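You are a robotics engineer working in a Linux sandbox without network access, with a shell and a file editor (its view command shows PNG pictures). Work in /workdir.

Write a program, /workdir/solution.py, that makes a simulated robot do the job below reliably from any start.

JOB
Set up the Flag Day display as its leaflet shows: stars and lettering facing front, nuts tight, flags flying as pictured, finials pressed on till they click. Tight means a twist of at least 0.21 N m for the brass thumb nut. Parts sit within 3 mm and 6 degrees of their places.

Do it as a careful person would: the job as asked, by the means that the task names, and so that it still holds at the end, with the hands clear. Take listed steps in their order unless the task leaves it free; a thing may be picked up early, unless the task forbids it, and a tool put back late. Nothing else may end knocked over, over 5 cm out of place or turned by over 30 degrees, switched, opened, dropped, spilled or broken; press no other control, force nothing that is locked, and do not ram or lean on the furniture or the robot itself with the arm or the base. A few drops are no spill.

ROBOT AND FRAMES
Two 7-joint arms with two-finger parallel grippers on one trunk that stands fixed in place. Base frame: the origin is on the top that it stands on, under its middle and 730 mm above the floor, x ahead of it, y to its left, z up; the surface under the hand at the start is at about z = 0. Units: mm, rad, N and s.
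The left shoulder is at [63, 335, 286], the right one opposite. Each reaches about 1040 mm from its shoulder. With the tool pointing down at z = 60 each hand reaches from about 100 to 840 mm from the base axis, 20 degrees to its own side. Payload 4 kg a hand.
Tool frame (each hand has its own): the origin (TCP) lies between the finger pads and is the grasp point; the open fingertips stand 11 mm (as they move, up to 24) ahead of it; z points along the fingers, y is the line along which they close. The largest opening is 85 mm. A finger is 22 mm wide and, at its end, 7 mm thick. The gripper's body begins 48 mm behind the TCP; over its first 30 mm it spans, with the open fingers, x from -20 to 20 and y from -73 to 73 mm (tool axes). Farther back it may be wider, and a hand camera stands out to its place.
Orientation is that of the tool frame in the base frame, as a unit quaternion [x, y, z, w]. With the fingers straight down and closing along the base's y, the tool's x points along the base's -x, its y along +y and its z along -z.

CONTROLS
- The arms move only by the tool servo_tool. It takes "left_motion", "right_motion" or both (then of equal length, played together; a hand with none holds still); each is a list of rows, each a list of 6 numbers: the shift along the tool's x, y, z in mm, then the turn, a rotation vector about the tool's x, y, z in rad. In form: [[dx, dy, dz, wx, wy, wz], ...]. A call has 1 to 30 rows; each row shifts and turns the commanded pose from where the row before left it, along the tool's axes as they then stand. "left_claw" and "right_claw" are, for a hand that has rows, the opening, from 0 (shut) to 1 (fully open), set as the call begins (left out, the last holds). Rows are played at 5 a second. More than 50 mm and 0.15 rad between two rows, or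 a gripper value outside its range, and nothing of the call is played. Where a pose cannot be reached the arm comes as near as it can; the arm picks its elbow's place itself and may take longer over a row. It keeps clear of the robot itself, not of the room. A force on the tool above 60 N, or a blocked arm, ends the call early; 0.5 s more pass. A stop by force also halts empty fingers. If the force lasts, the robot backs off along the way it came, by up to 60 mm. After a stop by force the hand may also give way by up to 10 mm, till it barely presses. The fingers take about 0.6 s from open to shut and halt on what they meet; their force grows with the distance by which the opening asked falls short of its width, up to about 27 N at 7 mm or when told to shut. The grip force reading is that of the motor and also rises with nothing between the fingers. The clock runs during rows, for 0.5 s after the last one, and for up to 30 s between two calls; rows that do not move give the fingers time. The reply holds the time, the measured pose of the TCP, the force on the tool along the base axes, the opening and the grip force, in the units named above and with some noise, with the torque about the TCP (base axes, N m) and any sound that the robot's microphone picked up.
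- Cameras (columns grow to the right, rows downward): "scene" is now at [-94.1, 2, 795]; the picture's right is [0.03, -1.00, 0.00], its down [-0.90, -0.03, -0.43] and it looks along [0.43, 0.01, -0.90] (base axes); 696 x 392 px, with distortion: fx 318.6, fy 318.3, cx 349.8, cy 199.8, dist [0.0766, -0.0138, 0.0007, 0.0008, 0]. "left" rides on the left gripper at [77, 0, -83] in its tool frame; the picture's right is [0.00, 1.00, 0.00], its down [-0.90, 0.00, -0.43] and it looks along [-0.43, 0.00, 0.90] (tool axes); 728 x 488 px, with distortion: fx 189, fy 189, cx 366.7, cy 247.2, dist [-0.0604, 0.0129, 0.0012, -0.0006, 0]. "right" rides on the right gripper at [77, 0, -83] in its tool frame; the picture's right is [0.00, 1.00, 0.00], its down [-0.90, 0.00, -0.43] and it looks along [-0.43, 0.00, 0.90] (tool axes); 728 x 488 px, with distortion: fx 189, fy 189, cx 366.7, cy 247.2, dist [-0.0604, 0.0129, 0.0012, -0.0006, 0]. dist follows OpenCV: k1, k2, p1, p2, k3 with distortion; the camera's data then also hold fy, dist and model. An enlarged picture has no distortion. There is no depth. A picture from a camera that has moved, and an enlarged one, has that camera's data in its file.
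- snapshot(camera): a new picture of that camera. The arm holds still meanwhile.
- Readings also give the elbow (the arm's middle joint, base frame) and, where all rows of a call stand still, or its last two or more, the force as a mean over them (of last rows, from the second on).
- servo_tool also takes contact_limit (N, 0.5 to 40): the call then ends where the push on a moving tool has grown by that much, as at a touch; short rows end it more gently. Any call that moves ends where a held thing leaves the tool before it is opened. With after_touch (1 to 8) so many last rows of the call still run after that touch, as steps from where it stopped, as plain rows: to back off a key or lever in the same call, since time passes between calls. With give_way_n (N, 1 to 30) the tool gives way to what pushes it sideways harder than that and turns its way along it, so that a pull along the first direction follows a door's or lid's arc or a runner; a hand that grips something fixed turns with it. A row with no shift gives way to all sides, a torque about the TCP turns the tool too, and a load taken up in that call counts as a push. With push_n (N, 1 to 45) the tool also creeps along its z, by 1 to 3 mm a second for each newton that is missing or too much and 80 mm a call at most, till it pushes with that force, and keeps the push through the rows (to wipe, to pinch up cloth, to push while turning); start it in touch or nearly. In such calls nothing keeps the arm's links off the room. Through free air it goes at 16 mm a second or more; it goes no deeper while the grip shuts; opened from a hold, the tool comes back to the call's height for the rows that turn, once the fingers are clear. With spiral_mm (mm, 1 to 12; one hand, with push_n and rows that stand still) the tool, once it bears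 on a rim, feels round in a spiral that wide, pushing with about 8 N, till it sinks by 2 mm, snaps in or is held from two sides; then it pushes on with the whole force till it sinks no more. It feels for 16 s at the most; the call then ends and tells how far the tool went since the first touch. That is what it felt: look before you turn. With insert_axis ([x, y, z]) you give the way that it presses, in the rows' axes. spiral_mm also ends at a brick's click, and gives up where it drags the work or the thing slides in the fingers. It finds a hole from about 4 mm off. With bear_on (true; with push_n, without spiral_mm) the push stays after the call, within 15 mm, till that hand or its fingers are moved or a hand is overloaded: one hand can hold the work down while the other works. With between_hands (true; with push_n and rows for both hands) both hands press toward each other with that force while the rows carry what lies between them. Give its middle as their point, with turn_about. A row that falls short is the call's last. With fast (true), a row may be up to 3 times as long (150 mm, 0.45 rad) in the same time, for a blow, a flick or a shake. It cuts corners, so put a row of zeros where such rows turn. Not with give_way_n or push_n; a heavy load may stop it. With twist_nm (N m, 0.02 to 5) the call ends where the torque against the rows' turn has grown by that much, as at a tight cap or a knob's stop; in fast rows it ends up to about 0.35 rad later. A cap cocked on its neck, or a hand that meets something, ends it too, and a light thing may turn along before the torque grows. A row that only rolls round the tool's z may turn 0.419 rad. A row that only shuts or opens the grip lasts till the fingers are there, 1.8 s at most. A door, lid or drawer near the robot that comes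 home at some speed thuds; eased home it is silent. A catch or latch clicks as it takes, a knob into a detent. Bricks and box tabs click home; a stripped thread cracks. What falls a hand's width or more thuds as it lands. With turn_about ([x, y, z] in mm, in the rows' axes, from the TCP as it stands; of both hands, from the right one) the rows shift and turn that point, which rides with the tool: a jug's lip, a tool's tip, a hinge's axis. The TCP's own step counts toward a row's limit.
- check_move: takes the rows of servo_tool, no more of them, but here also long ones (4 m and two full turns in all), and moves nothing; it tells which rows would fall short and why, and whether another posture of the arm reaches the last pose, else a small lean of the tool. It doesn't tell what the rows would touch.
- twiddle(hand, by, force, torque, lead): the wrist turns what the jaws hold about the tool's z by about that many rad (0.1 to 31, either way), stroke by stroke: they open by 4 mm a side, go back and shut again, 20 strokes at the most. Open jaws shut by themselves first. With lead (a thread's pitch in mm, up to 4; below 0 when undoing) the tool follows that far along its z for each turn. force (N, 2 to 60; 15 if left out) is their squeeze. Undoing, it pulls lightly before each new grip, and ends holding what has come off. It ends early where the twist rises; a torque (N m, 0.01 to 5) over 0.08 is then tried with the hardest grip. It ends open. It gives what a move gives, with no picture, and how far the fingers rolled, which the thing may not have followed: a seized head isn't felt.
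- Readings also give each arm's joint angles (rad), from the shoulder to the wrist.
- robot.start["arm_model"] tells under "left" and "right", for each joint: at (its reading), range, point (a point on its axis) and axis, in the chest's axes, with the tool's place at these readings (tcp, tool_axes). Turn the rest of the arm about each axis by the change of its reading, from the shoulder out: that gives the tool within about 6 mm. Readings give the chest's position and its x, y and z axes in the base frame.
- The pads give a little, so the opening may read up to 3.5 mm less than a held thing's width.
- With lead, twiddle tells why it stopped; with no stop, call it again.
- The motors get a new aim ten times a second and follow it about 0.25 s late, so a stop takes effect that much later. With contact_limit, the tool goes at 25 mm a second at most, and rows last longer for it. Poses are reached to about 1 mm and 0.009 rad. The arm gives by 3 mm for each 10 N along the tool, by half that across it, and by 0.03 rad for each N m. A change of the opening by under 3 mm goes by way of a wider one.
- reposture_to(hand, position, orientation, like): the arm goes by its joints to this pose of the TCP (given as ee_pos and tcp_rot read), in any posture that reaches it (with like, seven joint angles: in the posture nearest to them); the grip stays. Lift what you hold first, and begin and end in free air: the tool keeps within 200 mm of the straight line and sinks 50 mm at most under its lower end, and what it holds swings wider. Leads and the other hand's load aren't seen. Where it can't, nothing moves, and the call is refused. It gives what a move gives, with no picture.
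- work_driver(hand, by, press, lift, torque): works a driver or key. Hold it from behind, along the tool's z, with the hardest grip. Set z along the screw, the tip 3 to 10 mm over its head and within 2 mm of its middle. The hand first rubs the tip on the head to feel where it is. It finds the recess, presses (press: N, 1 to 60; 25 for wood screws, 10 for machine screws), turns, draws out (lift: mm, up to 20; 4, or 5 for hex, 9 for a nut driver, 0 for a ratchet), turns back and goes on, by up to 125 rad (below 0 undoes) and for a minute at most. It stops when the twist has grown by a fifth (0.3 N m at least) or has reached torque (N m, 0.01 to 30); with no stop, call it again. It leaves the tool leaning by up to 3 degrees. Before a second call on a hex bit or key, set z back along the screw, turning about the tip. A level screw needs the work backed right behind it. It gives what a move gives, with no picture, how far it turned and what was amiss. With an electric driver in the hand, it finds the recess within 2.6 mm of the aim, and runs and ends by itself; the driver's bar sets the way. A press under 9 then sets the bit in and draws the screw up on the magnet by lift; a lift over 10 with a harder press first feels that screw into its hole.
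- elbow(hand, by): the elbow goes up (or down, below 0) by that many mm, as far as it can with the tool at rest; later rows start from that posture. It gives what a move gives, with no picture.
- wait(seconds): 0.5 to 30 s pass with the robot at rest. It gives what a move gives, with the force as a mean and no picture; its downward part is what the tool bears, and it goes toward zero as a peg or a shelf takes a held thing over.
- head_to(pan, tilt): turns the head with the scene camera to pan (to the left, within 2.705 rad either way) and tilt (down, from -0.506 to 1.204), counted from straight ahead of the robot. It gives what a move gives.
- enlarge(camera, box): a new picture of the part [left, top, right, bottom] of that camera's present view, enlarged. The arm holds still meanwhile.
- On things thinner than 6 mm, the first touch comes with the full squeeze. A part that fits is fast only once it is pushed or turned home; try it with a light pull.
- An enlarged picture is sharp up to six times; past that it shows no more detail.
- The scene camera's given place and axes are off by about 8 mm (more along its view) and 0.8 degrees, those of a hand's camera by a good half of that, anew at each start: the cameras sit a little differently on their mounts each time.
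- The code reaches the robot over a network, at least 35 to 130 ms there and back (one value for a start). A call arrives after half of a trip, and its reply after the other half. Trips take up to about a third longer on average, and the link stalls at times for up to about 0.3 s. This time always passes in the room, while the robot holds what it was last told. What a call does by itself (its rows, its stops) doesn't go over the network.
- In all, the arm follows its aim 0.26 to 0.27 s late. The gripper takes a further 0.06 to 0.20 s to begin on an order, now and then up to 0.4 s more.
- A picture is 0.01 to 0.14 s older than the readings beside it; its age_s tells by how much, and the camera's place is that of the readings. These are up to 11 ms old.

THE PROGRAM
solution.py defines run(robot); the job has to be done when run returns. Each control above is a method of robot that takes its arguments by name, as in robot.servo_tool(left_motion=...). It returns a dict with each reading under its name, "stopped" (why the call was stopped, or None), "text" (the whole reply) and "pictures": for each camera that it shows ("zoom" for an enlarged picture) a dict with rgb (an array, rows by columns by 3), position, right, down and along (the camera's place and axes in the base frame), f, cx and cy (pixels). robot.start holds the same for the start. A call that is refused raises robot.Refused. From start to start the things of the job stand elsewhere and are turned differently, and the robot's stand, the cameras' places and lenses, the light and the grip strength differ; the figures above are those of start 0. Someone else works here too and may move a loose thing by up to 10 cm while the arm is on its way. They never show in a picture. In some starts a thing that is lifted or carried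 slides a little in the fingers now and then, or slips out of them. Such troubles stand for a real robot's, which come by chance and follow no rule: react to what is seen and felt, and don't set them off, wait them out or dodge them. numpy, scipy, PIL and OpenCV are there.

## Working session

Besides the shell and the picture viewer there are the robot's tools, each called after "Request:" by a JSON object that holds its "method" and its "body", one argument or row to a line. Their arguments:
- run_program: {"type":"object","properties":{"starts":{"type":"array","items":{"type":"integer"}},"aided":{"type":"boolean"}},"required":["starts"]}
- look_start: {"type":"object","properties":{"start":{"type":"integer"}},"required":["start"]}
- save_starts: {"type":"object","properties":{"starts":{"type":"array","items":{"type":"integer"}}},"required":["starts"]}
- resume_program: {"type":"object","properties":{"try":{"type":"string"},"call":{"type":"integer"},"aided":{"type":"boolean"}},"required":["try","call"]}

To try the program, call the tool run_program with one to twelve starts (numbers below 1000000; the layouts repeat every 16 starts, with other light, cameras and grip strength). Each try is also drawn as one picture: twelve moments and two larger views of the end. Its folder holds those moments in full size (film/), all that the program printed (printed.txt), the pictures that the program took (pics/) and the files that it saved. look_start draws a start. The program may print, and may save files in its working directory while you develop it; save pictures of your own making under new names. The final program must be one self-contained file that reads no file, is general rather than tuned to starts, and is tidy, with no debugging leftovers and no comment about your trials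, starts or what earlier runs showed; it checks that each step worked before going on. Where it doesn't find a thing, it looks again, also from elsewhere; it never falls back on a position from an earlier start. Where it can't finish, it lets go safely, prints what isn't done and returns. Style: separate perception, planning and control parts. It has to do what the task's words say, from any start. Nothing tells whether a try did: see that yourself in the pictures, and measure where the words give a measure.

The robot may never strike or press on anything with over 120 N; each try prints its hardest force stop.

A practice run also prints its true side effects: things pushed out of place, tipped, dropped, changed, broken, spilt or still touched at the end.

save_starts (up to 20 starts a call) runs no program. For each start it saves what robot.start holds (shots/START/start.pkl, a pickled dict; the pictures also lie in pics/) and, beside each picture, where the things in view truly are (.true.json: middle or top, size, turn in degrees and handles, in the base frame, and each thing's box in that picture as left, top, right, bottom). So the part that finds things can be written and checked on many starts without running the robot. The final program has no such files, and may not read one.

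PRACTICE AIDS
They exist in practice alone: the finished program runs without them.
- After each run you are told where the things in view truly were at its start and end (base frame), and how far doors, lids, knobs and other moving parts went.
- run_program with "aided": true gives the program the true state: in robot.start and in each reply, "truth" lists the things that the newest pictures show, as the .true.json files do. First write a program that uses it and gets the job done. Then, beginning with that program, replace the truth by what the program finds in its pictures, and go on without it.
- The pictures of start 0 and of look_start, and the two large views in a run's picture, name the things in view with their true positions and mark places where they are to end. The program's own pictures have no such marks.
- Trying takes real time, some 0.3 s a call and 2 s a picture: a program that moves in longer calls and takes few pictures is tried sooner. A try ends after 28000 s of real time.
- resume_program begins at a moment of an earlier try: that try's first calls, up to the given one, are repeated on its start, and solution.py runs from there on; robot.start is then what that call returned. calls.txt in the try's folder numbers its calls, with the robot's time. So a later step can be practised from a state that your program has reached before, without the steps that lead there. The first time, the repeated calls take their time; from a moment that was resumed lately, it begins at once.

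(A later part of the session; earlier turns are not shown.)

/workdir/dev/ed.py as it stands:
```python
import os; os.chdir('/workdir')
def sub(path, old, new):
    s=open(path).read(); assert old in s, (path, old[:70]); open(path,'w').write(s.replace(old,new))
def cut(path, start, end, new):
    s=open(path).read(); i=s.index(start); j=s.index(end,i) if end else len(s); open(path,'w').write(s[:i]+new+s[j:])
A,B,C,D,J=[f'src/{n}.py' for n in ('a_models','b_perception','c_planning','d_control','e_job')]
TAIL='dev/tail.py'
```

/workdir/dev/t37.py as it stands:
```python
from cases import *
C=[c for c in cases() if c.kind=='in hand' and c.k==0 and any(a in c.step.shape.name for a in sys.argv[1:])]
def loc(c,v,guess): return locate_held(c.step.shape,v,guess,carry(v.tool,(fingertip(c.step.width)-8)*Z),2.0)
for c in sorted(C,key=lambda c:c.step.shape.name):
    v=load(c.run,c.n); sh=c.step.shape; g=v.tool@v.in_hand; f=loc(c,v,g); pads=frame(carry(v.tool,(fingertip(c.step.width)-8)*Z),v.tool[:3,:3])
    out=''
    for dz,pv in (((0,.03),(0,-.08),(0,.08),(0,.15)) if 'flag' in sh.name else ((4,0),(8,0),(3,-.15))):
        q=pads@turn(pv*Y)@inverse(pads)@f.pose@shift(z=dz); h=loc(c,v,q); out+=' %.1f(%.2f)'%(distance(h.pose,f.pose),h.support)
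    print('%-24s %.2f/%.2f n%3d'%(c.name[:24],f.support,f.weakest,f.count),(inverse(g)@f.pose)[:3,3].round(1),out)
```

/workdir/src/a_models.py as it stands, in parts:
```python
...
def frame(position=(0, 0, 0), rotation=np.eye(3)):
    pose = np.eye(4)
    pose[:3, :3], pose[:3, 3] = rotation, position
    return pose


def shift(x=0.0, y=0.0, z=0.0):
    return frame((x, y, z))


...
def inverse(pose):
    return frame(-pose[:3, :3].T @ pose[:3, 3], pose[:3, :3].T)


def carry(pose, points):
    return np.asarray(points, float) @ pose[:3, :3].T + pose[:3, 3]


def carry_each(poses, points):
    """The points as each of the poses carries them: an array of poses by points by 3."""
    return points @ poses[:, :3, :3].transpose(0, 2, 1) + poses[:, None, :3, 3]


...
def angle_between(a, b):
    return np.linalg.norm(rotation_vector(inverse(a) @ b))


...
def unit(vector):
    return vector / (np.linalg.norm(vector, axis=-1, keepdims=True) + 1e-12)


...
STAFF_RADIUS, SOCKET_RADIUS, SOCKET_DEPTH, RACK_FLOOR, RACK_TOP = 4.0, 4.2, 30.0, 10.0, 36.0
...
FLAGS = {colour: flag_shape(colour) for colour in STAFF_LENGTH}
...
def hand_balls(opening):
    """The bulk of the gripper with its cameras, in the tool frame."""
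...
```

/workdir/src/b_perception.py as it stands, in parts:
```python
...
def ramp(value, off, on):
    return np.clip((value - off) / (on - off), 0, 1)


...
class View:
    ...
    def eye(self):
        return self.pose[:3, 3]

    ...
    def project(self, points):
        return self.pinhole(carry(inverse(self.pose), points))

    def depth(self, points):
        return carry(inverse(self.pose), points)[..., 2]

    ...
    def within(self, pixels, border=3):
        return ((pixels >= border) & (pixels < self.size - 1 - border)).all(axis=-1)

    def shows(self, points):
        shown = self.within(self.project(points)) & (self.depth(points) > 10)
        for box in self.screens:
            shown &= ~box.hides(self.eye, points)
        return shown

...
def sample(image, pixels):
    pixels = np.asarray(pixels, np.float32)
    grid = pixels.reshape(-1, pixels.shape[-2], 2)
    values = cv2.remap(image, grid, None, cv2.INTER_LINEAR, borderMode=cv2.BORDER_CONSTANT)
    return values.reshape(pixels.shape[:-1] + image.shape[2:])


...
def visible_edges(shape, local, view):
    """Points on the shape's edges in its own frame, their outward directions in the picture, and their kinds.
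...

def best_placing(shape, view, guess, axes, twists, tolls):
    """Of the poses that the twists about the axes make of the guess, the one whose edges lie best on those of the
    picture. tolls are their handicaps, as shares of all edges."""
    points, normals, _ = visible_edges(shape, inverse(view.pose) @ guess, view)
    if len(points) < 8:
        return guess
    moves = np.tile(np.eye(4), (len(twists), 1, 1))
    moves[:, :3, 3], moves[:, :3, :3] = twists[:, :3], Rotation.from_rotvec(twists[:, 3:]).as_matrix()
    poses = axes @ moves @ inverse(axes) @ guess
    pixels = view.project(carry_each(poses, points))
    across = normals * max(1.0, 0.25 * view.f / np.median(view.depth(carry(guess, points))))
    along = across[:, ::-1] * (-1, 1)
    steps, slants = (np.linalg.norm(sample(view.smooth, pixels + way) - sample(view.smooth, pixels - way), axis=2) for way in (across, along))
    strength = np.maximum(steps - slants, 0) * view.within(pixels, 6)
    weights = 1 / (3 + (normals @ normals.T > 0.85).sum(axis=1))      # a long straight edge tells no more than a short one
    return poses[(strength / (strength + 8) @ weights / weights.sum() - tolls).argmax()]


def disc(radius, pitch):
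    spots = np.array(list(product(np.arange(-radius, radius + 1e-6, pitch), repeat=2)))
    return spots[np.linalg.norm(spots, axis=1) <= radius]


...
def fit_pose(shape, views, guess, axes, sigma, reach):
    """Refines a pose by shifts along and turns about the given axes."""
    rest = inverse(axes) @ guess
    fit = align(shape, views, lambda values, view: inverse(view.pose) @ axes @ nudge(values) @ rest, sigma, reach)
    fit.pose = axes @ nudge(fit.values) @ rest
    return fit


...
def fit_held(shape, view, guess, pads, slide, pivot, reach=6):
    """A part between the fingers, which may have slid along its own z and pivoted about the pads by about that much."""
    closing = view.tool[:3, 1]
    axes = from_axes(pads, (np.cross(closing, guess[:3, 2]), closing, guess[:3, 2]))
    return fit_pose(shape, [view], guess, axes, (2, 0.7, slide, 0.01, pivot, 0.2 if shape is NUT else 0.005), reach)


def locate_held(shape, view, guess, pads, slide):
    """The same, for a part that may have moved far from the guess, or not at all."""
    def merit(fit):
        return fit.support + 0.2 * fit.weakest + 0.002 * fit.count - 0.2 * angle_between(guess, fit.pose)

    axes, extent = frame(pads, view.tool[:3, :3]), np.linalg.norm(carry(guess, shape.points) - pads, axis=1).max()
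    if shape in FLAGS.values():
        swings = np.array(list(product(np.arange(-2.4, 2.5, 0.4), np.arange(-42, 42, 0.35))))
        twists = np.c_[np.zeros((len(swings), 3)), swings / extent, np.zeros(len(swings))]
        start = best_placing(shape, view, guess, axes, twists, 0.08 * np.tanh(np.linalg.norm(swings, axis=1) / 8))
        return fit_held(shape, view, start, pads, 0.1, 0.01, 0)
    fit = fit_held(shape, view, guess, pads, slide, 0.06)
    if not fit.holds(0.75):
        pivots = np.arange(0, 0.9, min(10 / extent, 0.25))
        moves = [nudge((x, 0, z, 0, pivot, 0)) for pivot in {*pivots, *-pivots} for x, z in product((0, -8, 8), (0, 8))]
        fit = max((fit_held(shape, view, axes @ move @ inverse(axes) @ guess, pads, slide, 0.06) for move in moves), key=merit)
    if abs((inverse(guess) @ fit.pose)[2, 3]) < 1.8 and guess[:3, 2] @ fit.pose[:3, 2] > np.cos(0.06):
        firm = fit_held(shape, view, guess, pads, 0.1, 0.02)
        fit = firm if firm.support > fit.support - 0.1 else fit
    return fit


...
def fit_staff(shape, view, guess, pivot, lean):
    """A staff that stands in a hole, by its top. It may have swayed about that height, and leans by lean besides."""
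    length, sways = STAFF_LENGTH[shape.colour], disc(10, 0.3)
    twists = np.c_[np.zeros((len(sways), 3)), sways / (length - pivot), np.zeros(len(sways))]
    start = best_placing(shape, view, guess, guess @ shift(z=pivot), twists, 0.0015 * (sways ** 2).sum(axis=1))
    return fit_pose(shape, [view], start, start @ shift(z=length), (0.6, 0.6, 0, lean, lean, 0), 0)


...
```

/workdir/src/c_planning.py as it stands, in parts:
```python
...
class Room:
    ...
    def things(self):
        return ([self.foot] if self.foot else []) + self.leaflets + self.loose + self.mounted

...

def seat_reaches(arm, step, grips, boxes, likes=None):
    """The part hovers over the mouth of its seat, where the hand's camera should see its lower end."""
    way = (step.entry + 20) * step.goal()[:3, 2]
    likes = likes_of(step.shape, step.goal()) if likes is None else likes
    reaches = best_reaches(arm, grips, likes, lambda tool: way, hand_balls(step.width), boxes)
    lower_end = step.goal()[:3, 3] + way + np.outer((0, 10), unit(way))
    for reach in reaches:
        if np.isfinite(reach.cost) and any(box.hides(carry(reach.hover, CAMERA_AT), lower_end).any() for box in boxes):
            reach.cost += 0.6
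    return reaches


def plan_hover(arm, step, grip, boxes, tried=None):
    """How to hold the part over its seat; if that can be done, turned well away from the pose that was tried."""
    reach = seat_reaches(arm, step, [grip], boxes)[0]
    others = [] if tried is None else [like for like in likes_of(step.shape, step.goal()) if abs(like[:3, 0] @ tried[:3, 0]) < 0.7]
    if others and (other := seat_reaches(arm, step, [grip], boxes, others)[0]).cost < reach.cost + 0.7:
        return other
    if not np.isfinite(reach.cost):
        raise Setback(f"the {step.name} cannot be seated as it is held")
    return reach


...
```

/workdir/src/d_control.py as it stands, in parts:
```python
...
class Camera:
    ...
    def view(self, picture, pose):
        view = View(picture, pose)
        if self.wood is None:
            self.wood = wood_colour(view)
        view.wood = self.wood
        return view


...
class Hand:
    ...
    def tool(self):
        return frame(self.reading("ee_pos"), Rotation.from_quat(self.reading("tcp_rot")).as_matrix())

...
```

View /tmp/a.png

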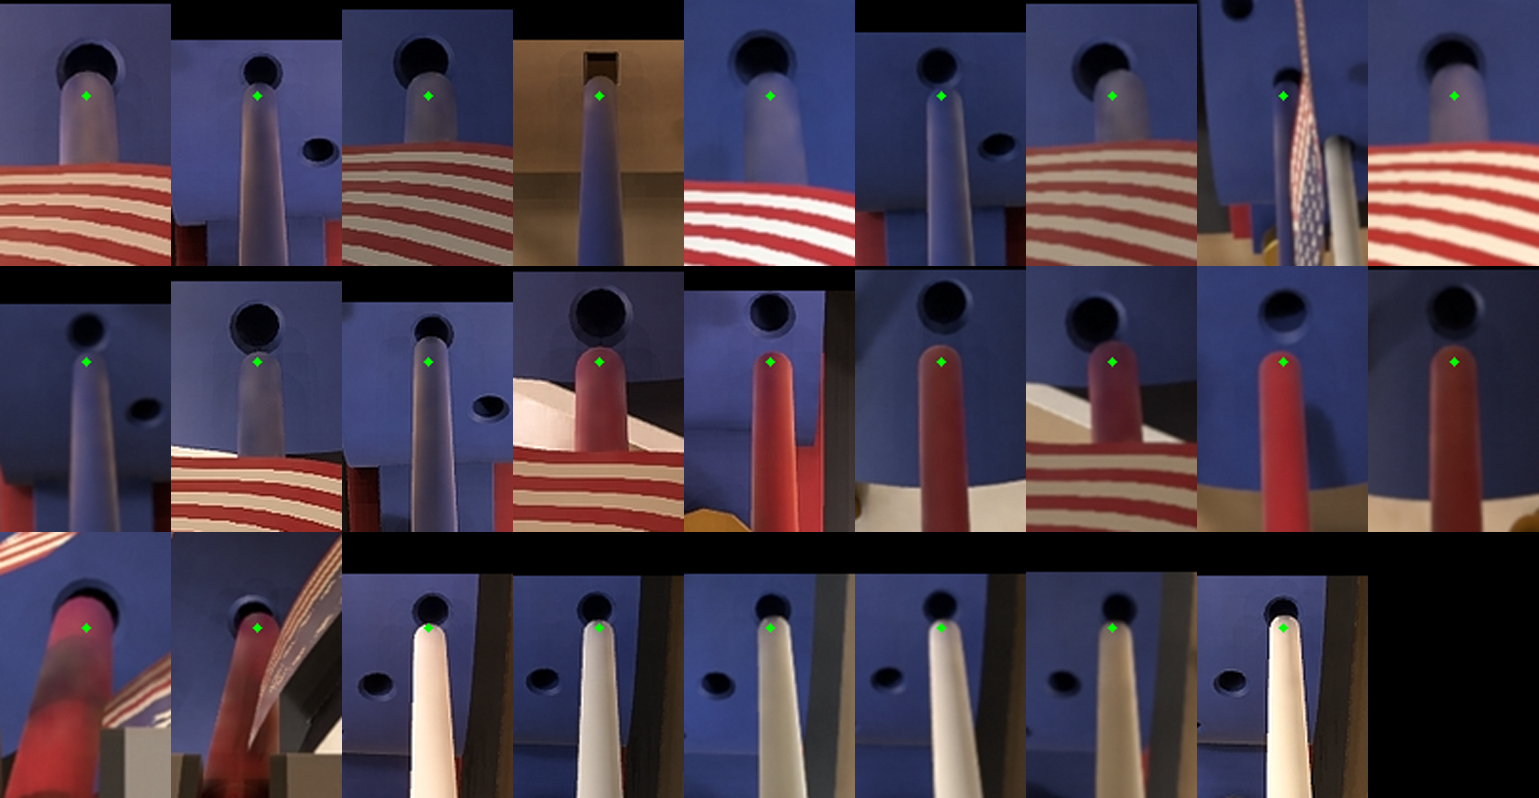

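```bash
cd /workdir/dev && python3 - <<'EOF'
from ed import *
cut(B,"def best_placing(","def disc(",'''def swung(pose, axes, turns):
    """The pose, turned in several ways about the x and y of the axes."""
    moves = np.tile(np.eye(4), (len(turns), 1, 1))
    moves[:, :3, :3] = Rotation.from_rotvec(np.c_[turns, np.zeros(len(turns))]).as_matrix()
    return axes @ moves @ inverse(axes) @ pose


def edge_scores(shape, view, guess, poses):
    """For each of these poses near the guess, how well the shape's edges lie on those of the picture, from 0 to 1."""
    points, normals, _ = visible_edges(shape, inverse(view.pose) @ guess, view)
    if len(points) < 8:
        return np.zeros(len(poses))
    pixels = view.project(carry_each(poses, points))
    across = normals * max(1.0, 0.25 * view.f / np.median(view.depth(carry(guess, points))))
    along = across[:, ::-1] * (-1, 1)
    steps, slants = (np.linalg.norm(sample(view.smooth, pixels + way) - sample(view.smooth, pixels - way), axis=2) for way in (across, along))
    strength = np.maximum(steps - slants, 0) * view.within(pixels, 6)
    weights = 1 / (3 + (normals @ normals.T > 0.85).sum(axis=1))      # a long straight edge tells no more than a short one
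    return strength / (strength + 8) @ weights / weights.sum()


''')
cut(B,"    twists = np.c_[np.zeros((len(sways), 3))","    return fit_pose(shape, [view], start, start @ shift(z=length)",'''    poses = swung(guess, guess @ shift(z=pivot), sways / (length - pivot))
    start = poses[(edge_scores(shape, view, guess, poses) - 0.0015 * (sways ** 2).sum(axis=1)).argmax()]
''')
cut(B,"def locate_held(","    fit = fit_held(shape, view, guess, pads, slide, 0.06)\n    if not",'''def locate_held_staff(shape, view, guess, pads):
    """A staff between the fingers, by its lower end: that is where its sides end, and where its colour first breaks off."""
    axes, length = frame(pads, view.tool[:3, :3]), np.linalg.norm(guess[:3, 3] - pads)
    swings = np.array(list(product(np.arange(-2.4, 2.5, 0.4), np.arange(-40, 40, 0.35))))
    poses = swung(guess, axes, swings / length)
    near_rim = STAFF_RADIUS * unit(carry(inverse(guess), view.eye) * (1, 1, 0)) + 1.5 * Z
    ends = carry_each(poses, near_rim[None])
    upwards = unit(view.project(pads) - view.project(ends)) * view.f / view.depth(ends)[..., None]
    line = view.project(ends) + np.arange(1.0, 14, 0.5)[:, None] * upwards
    shown = view.within(line)
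    breaks = np.linalg.norm(np.diff(sample(view.smooth, line), axis=1), axis=2) * shown[:, 1:] * shown[:, :-1]
    tolls = 0.3 * ramp(breaks.max(axis=1), 5, 20) + 0.06 * np.tanh(np.linalg.norm(swings, axis=1) / 8)
    return fit_held(shape, view, poses[(edge_scores(shape, view, guess, poses) - tolls).argmax()], pads, 0.1, 0.01, 0)


def locate_held(shape, view, guess, pads, slide):
    """A part between the fingers, which may have moved far from the guess, or not at all."""
    def merit(fit):
        return fit.support + 0.2 * fit.weakest + 0.002 * fit.count - 0.2 * angle_between(guess, fit.pose)

    if shape in FLAGS.values():
        return locate_held_staff(shape, view, guess, pads)
    axes, extent = frame(pads, view.tool[:3, :3]), np.linalg.norm(carry(guess, shape.points) - pads, axis=1).max()
''')
EOF
sed -i "s/(0,.15))/(0,-.15))/; s/if any(a/if any(a/" t37.py; time python3 t37.py flag
```

```text
30/1:227 right blue flag 0.94/0.87 n 58 [ 0.   0.3 -0. ]  0.0(0.93) 49.0(0.50) 0.0(0.93) 56.4(0.39)
30/1:248 left blue flag  0.87/0.78 n 66 [-0.3  0.7 -0. ]  0.0(0.86) 11.7(0.97) 12.7(0.97) 21.2(0.87)
30/2:225 right blue flag 0.97/0.94 n 65 [0.3 0.6 0. ]  0.0(0.94) 44.2(0.61) 17.2(0.63) 45.2(0.61)
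30/2:244 left blue flag  0.91/0.82 n 75 [-1.9 -0.2  0. ]  0.0(0.91) 0.0(0.91) 10.4(0.96) 0.0(0.91)
30/4:227 right blue flag 0.99/0.97 n 68 [-0.2  0.1  0. ]  0.0(0.99) 0.0(0.99) 0.0(0.99) 1.2(0.94)
30/4:248 left blue flag  0.94/0.92 n 94 [-0.6 -0.3  0. ]  0.2(0.93) 0.1(0.95) 0.2(0.93) 0.1(0.93)
30/5:297 right blue flag 0.89/0.83 n 56 [1.1 0.8 0. ]  0.0(0.88) 44.5(0.52) 16.4(0.55) 44.6(0.50)
30/5:318 left blue flag  0.82/0.66 n 54 [ 0.8 -0.1  0. ]  0.1(0.80) 0.1(0.80) 0.2(0.83) 0.1(0.80)
31/11:244 right blue fla 0.99/0.97 n 68 [0.4 1.3 0.1]  4.6(0.88) 12.0(1.00) 16.0(0.65) 18.9(0.95)
31/11:266 left blue flag 0.82/0.67 n 61 [1.3 0.5 0. ]  0.1(0.80) 0.1(0.80) 0.3(0.81) 0.1(0.80)
31/35:242 right blue fla 0.97/0.97 n 70 [ 0.2 -1.1 -0. ]  0.0(0.95) 0.0(0.95) 0.0(0.96) 2.3(0.87)
31/35:261 left blue flag 0.97/0.96 n105 [-3.4  1.  -0. ]  0.0(0.94) 0.0(0.96) 13.2(0.96) 0.1(0.95)
30/1:268 right red flag  0.94/0.88 n 68 [ 0.  -0.6  0. ]  0.0(0.94) 0.0(0.94) 0.0(0.94) 0.0(0.94)
30/1:293 left red flag   0.97/0.96 n111 [0.8 0.7 0. ]  0.0(0.98) 0.0(0.98) 0.0(0.98) 0.0(0.98)
30/4:268 left red flag   0.86/0.73 n125 [-0.3  0.4 -0. ]  0.0(0.86) 0.0(0.85) 0.0(0.85) 0.0(0.86)
30/5:339 right red flag  0.78/0.68 n 57 [0.1 0.7 0. ]  0.0(0.80) 0.0(0.78) 0.0(0.78) 2.9(0.79)
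30/5:358 left red flag   0.99/0.99 n139 [-0.9 -0.9  0. ]  0.0(0.99) 0.0(0.99) 0.0(0.99) 0.0(0.99)
31/11:287 left red flag  0.86/0.76 n119 [ 0.2  0.4 -0. ]  0.1(0.93) 0.1(0.93) 0.1(0.93) 0.1(0.93)
31/11:318 right red flag 1.00/1.00 n 35 [-0.2  0.8  0. ]  0.0(1.00) 0.0(1.00) 0.0(1.00) 14.0(0.00)
31/35:293 right red flag 0.77/0.50 n 27 [-0.4 -0.1 -0. ]  0.0(0.85) 0.1(0.85) 0.1(0.85) 19.7(0.00)
30/1:207 white flag      1.00/1.00 n 77 [2.2 0.  0. ]  0.0(1.00) 0.0(1.00) 0.0(1.00) 0.0(1.00)
30/2:205 white flag      1.00/1.00 n 84 [ 1.4 -0.2 -0. ]  0.1(1.00) 0.1(1.00) 0.1(1.00) 0.1(1.00)
30/4:207 white flag      0.99/0.97 n 77 [ 0.5  0.5 -0. ]  0.0(1.00) 0.1(0.99) 0.0(1.00) 0.0(1.00)
30/5:276 white flag      1.00/1.00 n 79 [ 1.4  0.4 -0. ]  0.0(1.00) 0.0(1.00) 0.0(1.00) 0.0(1.00)
31/11:224 white flag     1.00/1.00 n 76 [ 1.7  0.4 -0. ]  0.0(1.00) 0.0(0.99) 0.0(1.00) 0.0(0.99)
31/35:222 white flag     1.00/1.00 n 84 [-0.1  0.1 -0. ]  0.0(1.00) 0.0(1.00) 0.0(1.00) 0.0(1.00)
real	0m10.111s
user	0m10.608s
sys	0m0.492s
```

```bash
cd /workdir/dev && python3 - <<'EOF'
from ed import *
cut(B,"def locate_held_staff(","def locate_held(",'''def colour_breaks(view, poses):
    """For a staff in each of these poses, the greatest step in colour along the middle of its lower end."""
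    near_rim = STAFF_RADIUS * unit(carry(inverse(poses[0]), view.eye) * (1, 1, 0)) + 1.5 * Z
    ends = carry_each(poses, near_rim[None])
    rays = unit(ends - view.eye)
    line = ends + np.arange(1.0, 16, 0.5)[:, None] * unit(np.cross(rays, np.cross(poses[:, None, :3, 2], rays)))
    shown = view.shows(line.reshape(-1, 3)).reshape(len(poses), -1)
    steps = np.linalg.norm(np.diff(sample(view.smooth, view.project(line)), axis=1), axis=2)
    return (steps[:, :-4] * np.logical_and.accumulate(shown, axis=1)[:, 5:]).max(axis=1)


def locate_held_staff(shape, view, guess, pads):
    """A staff between the fingers, by its lower end, which must not be mistaken for the rim of a hole behind it."""
    axes, length = frame(pads, view.tool[:3, :3]), np.linalg.norm(guess[:3, 3] - pads)
    asides, swings = np.arange(-2.4, 2.5, 0.4), np.arange(-35, 35, 0.35)
    poses = swung(guess, axes, np.array(list(product(asides, swings))) / length).reshape(len(asides), -1, 4, 4)
    tolls = 0.3 * ramp(colour_breaks(view, poses[len(asides) // 2]), 5, 20) + 0.1 * np.tanh(np.abs(swings) / 12)
    scores = edge_scores(shape, view, guess, poses.reshape(-1, 4, 4)) - np.tile(tolls, len(asides))
    return fit_held(shape, view, poses.reshape(-1, 4, 4)[scores.argmax()], pads, 0.1, 0.01, 0)


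''')
EOF
time python3 t37.py "blue flag"; python3 t37.py "red flag" "white flag" | awk '{print $NF, $(NF-1), $(NF-2), $(NF-3)}' | grep -v "^0.*0\..(.*0\..(.*0\..(" 
```

```text
30/1:227 right blue flag 0.92/0.83 n 58 [ 0.   0.3 -0. ]  0.0(0.92) 15.6(0.85) 8.6(0.77) 24.8(0.77)
30/1:248 left blue flag  0.87/0.78 n 66 [-0.3  0.7 -0. ]  0.1(0.86) 11.5(0.97) 12.3(0.98) 18.4(0.88)
30/2:225 right blue flag 0.94/0.87 n 63 [0.3 0.6 0. ]  0.0(0.92) 12.1(0.98) 9.6(0.69) 20.3(0.90)
30/2:244 left blue flag  0.91/0.82 n 75 [-1.9 -0.2  0. ]  0.0(0.91) 0.0(0.91) 8.6(0.90) 0.0(0.91)
30/4:227 right blue flag 0.99/0.97 n 68 [-0.2  0.1  0. ]  0.0(0.99) 17.1(1.00) 6.6(0.89) 20.1(1.00)
30/4:248 left blue flag  0.95/0.92 n 95 [-0.6 -0.3  0. ]  0.1(0.95) 0.1(0.94) 0.1(0.95) 0.1(0.95)
30/5:297 right blue flag 0.89/0.83 n 58 [1.1 0.8 0. ]  0.0(0.90) 17.3(0.79) 7.5(0.61) 28.9(0.65)
30/5:318 left blue flag  0.83/0.66 n 54 [ 1. -0.  0.]  0.0(0.80) 0.2(0.83) 0.1(0.80) 0.1(0.80)
31/11:244 right blue fla 0.99/0.97 n 67 [0.4 1.3 0.1]  0.0(0.97) 12.1(0.98) 7.6(0.78) 19.4(0.97)
31/11:266 left blue flag 0.82/0.67 n 61 [1.3 0.5 0. ]  0.1(0.80) 0.0(0.80) 0.2(0.84) 0.1(0.80)
31/35:242 right blue fla 0.97/0.97 n 70 [ 0.2 -1.1 -0. ]  0.0(0.95) 0.0(0.95) 0.0(0.96) 24.6(0.92)
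31/35:261 left blue flag 0.96/0.67 n104 [-3.4  0.9 -0. ]  0.1(0.95) 0.0(0.97) 9.1(0.81) 0.0(0.94)
21.8(0.93) 0.0(0.96) 0.0(0.96) 0.0(0.96)
26.4(0.86) 0.0(0.80) 19.8(0.89) 0.1(0.78)
22.3(0.00) 0.0(1.00) 0.0(1.00) 0.0(1.00)
22.4(0.00) 0.0(0.85) 13.3(0.56) 0.1(0.85)
0.0(1.00) 2.5(0.98) 11.3(0.96) 0.1(1.00)
real	0m5.419s
user	0m5.628s
sys	0m0.212s
```

```bash
cd /workdir/dev && python3 - <<'EOF'
from ed import *
sub(B,'''the greatest step in colour along the middle of its lower end."""''','''the greatest step in colour along the middle of its lower end (if that shows)."""''')
sub(B,"    return (steps[:, :-4] * np.logical_and.accumulate(shown, axis=1)[:, 5:]).max(axis=1)","    return np.where(shown[:, 5], (steps[:, :-4] * np.logical_and.accumulate(shown, axis=1)[:, 5:]).max(axis=1), np.inf)")
sub(B,"""    return fit_held(shape, view, poses.reshape(-1, 4, 4)[scores.argmax()], pads, 0.1, 0.01, 0)""",
"""    start = poses.reshape(-1, 4, 4)[scores.argmax()] if view.shows(guess[None, :3, 3])[0] else guess
    return fit_held(shape, view, start, pads, 0.1, 0.01, 0)""")
sub(C,"np.outer((0, 10), unit(way))","np.outer(np.linspace(0, 0.3, 4), step.shape.points[:, 2].max() * unit(way))")
sub(C,'''def seat_reaches(arm, step, grips, boxes, likes=None):
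    """The part hovers over the mouth of its seat, where the hand's camera should see its lower end."""''',
'''def seat_reaches(arm, step, grips, boxes, likes=None, leeway=0.0):
    """The part hovers over the mouth of its seat, where the hand's camera should see its lower end.
    leeway is how much nearer than usual the hand may come to things."""''')
sub(C,"hand_balls(step.width), boxes)\n    lower_end","hand_balls(step.width) - (0, 0, 0, leeway), boxes)\n    lower_end")
sub(C,"reach = seat_reaches(arm, step, [grip], boxes)[0]","reach = seat_reaches(arm, step, [grip], boxes, leeway=2.0)[0]")
sub(C,"seat_reaches(arm, step, [grip], boxes, others)[0]","seat_reaches(arm, step, [grip], boxes, others, 2.0)[0]")
EOF
time python3 t37.py "blue flag"; python3 t37.py "red flag" "white flag" | awk '{print $NF, $(NF-1), $(NF-2), $(NF-3)}' | grep -v "^0.*0\..(.*0\..(.*0\..(" 
```

```text
30/1:227 right blue flag 0.92/0.83 n 58 [ 0.   0.3 -0. ]  0.0(0.92) 11.9(0.81) 8.6(0.77) 25.3(0.79)
30/1:248 left blue flag  0.87/0.78 n 66 [-0.3  0.7 -0. ]  0.1(0.86) 11.5(0.97) 12.3(0.98) 18.4(0.88)
30/2:225 right blue flag 0.94/0.87 n 63 [0.3 0.6 0. ]  0.0(0.92) 12.1(0.98) 9.6(0.69) 20.4(0.90)
30/2:244 left blue flag  0.91/0.82 n 75 [-1.9 -0.2  0. ]  0.0(0.91) 0.0(0.91) 10.1(0.90) 0.0(0.91)
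30/4:227 right blue flag 0.99/0.97 n 68 [-0.2  0.1  0. ]  0.0(0.99) 0.0(0.99) 6.6(0.89) 20.5(0.96)
30/4:248 left blue flag  0.95/0.92 n 95 [-0.6 -0.3  0. ]  0.1(0.95) 0.1(0.94) 0.1(0.95) 0.1(0.95)
30/5:297 right blue flag 0.89/0.83 n 58 [1.1 0.8 0. ]  0.0(0.90) 11.7(0.80) 7.5(0.61) 25.0(0.69)
30/5:318 left blue flag  0.83/0.66 n 54 [ 1. -0.  0.]  0.0(0.80) 0.2(0.83) 0.1(0.80) 0.1(0.80)
31/11:244 right blue fla 0.99/0.97 n 67 [0.4 1.3 0.1]  0.0(0.97) 12.1(0.98) 9.8(0.66) 19.7(0.93)
31/11:266 left blue flag 0.82/0.67 n 61 [1.3 0.5 0. ]  0.1(0.80) 0.0(0.80) 0.2(0.84) 0.1(0.80)
31/35:242 right blue fla 0.97/0.97 n 70 [ 0.2 -1.1 -0. ]  0.0(0.95) 0.0(0.95) 0.0(0.96) 22.7(0.92)
31/35:261 left blue flag 0.96/0.67 n104 [-3.4  0.9 -0. ]  0.1(0.95) 0.0(0.97) 9.9(0.89) 0.0(0.94)
21.0(0.93) 0.0(0.96) 0.0(0.96) 0.0(0.96)
21.4(0.84) 0.0(0.80) 0.0(0.80) 0.1(0.78)
22.2(0.00) 11.7(0.35) 11.8(0.00) 0.0(1.00)
22.3(0.00) 0.0(0.85) 0.1(0.85) 0.1(0.85)
0.0(1.00) 11.8(0.87) 11.3(0.96) 0.1(1.00)
real	0m5.440s
user	0m5.606s
sys	0m0.256s
```

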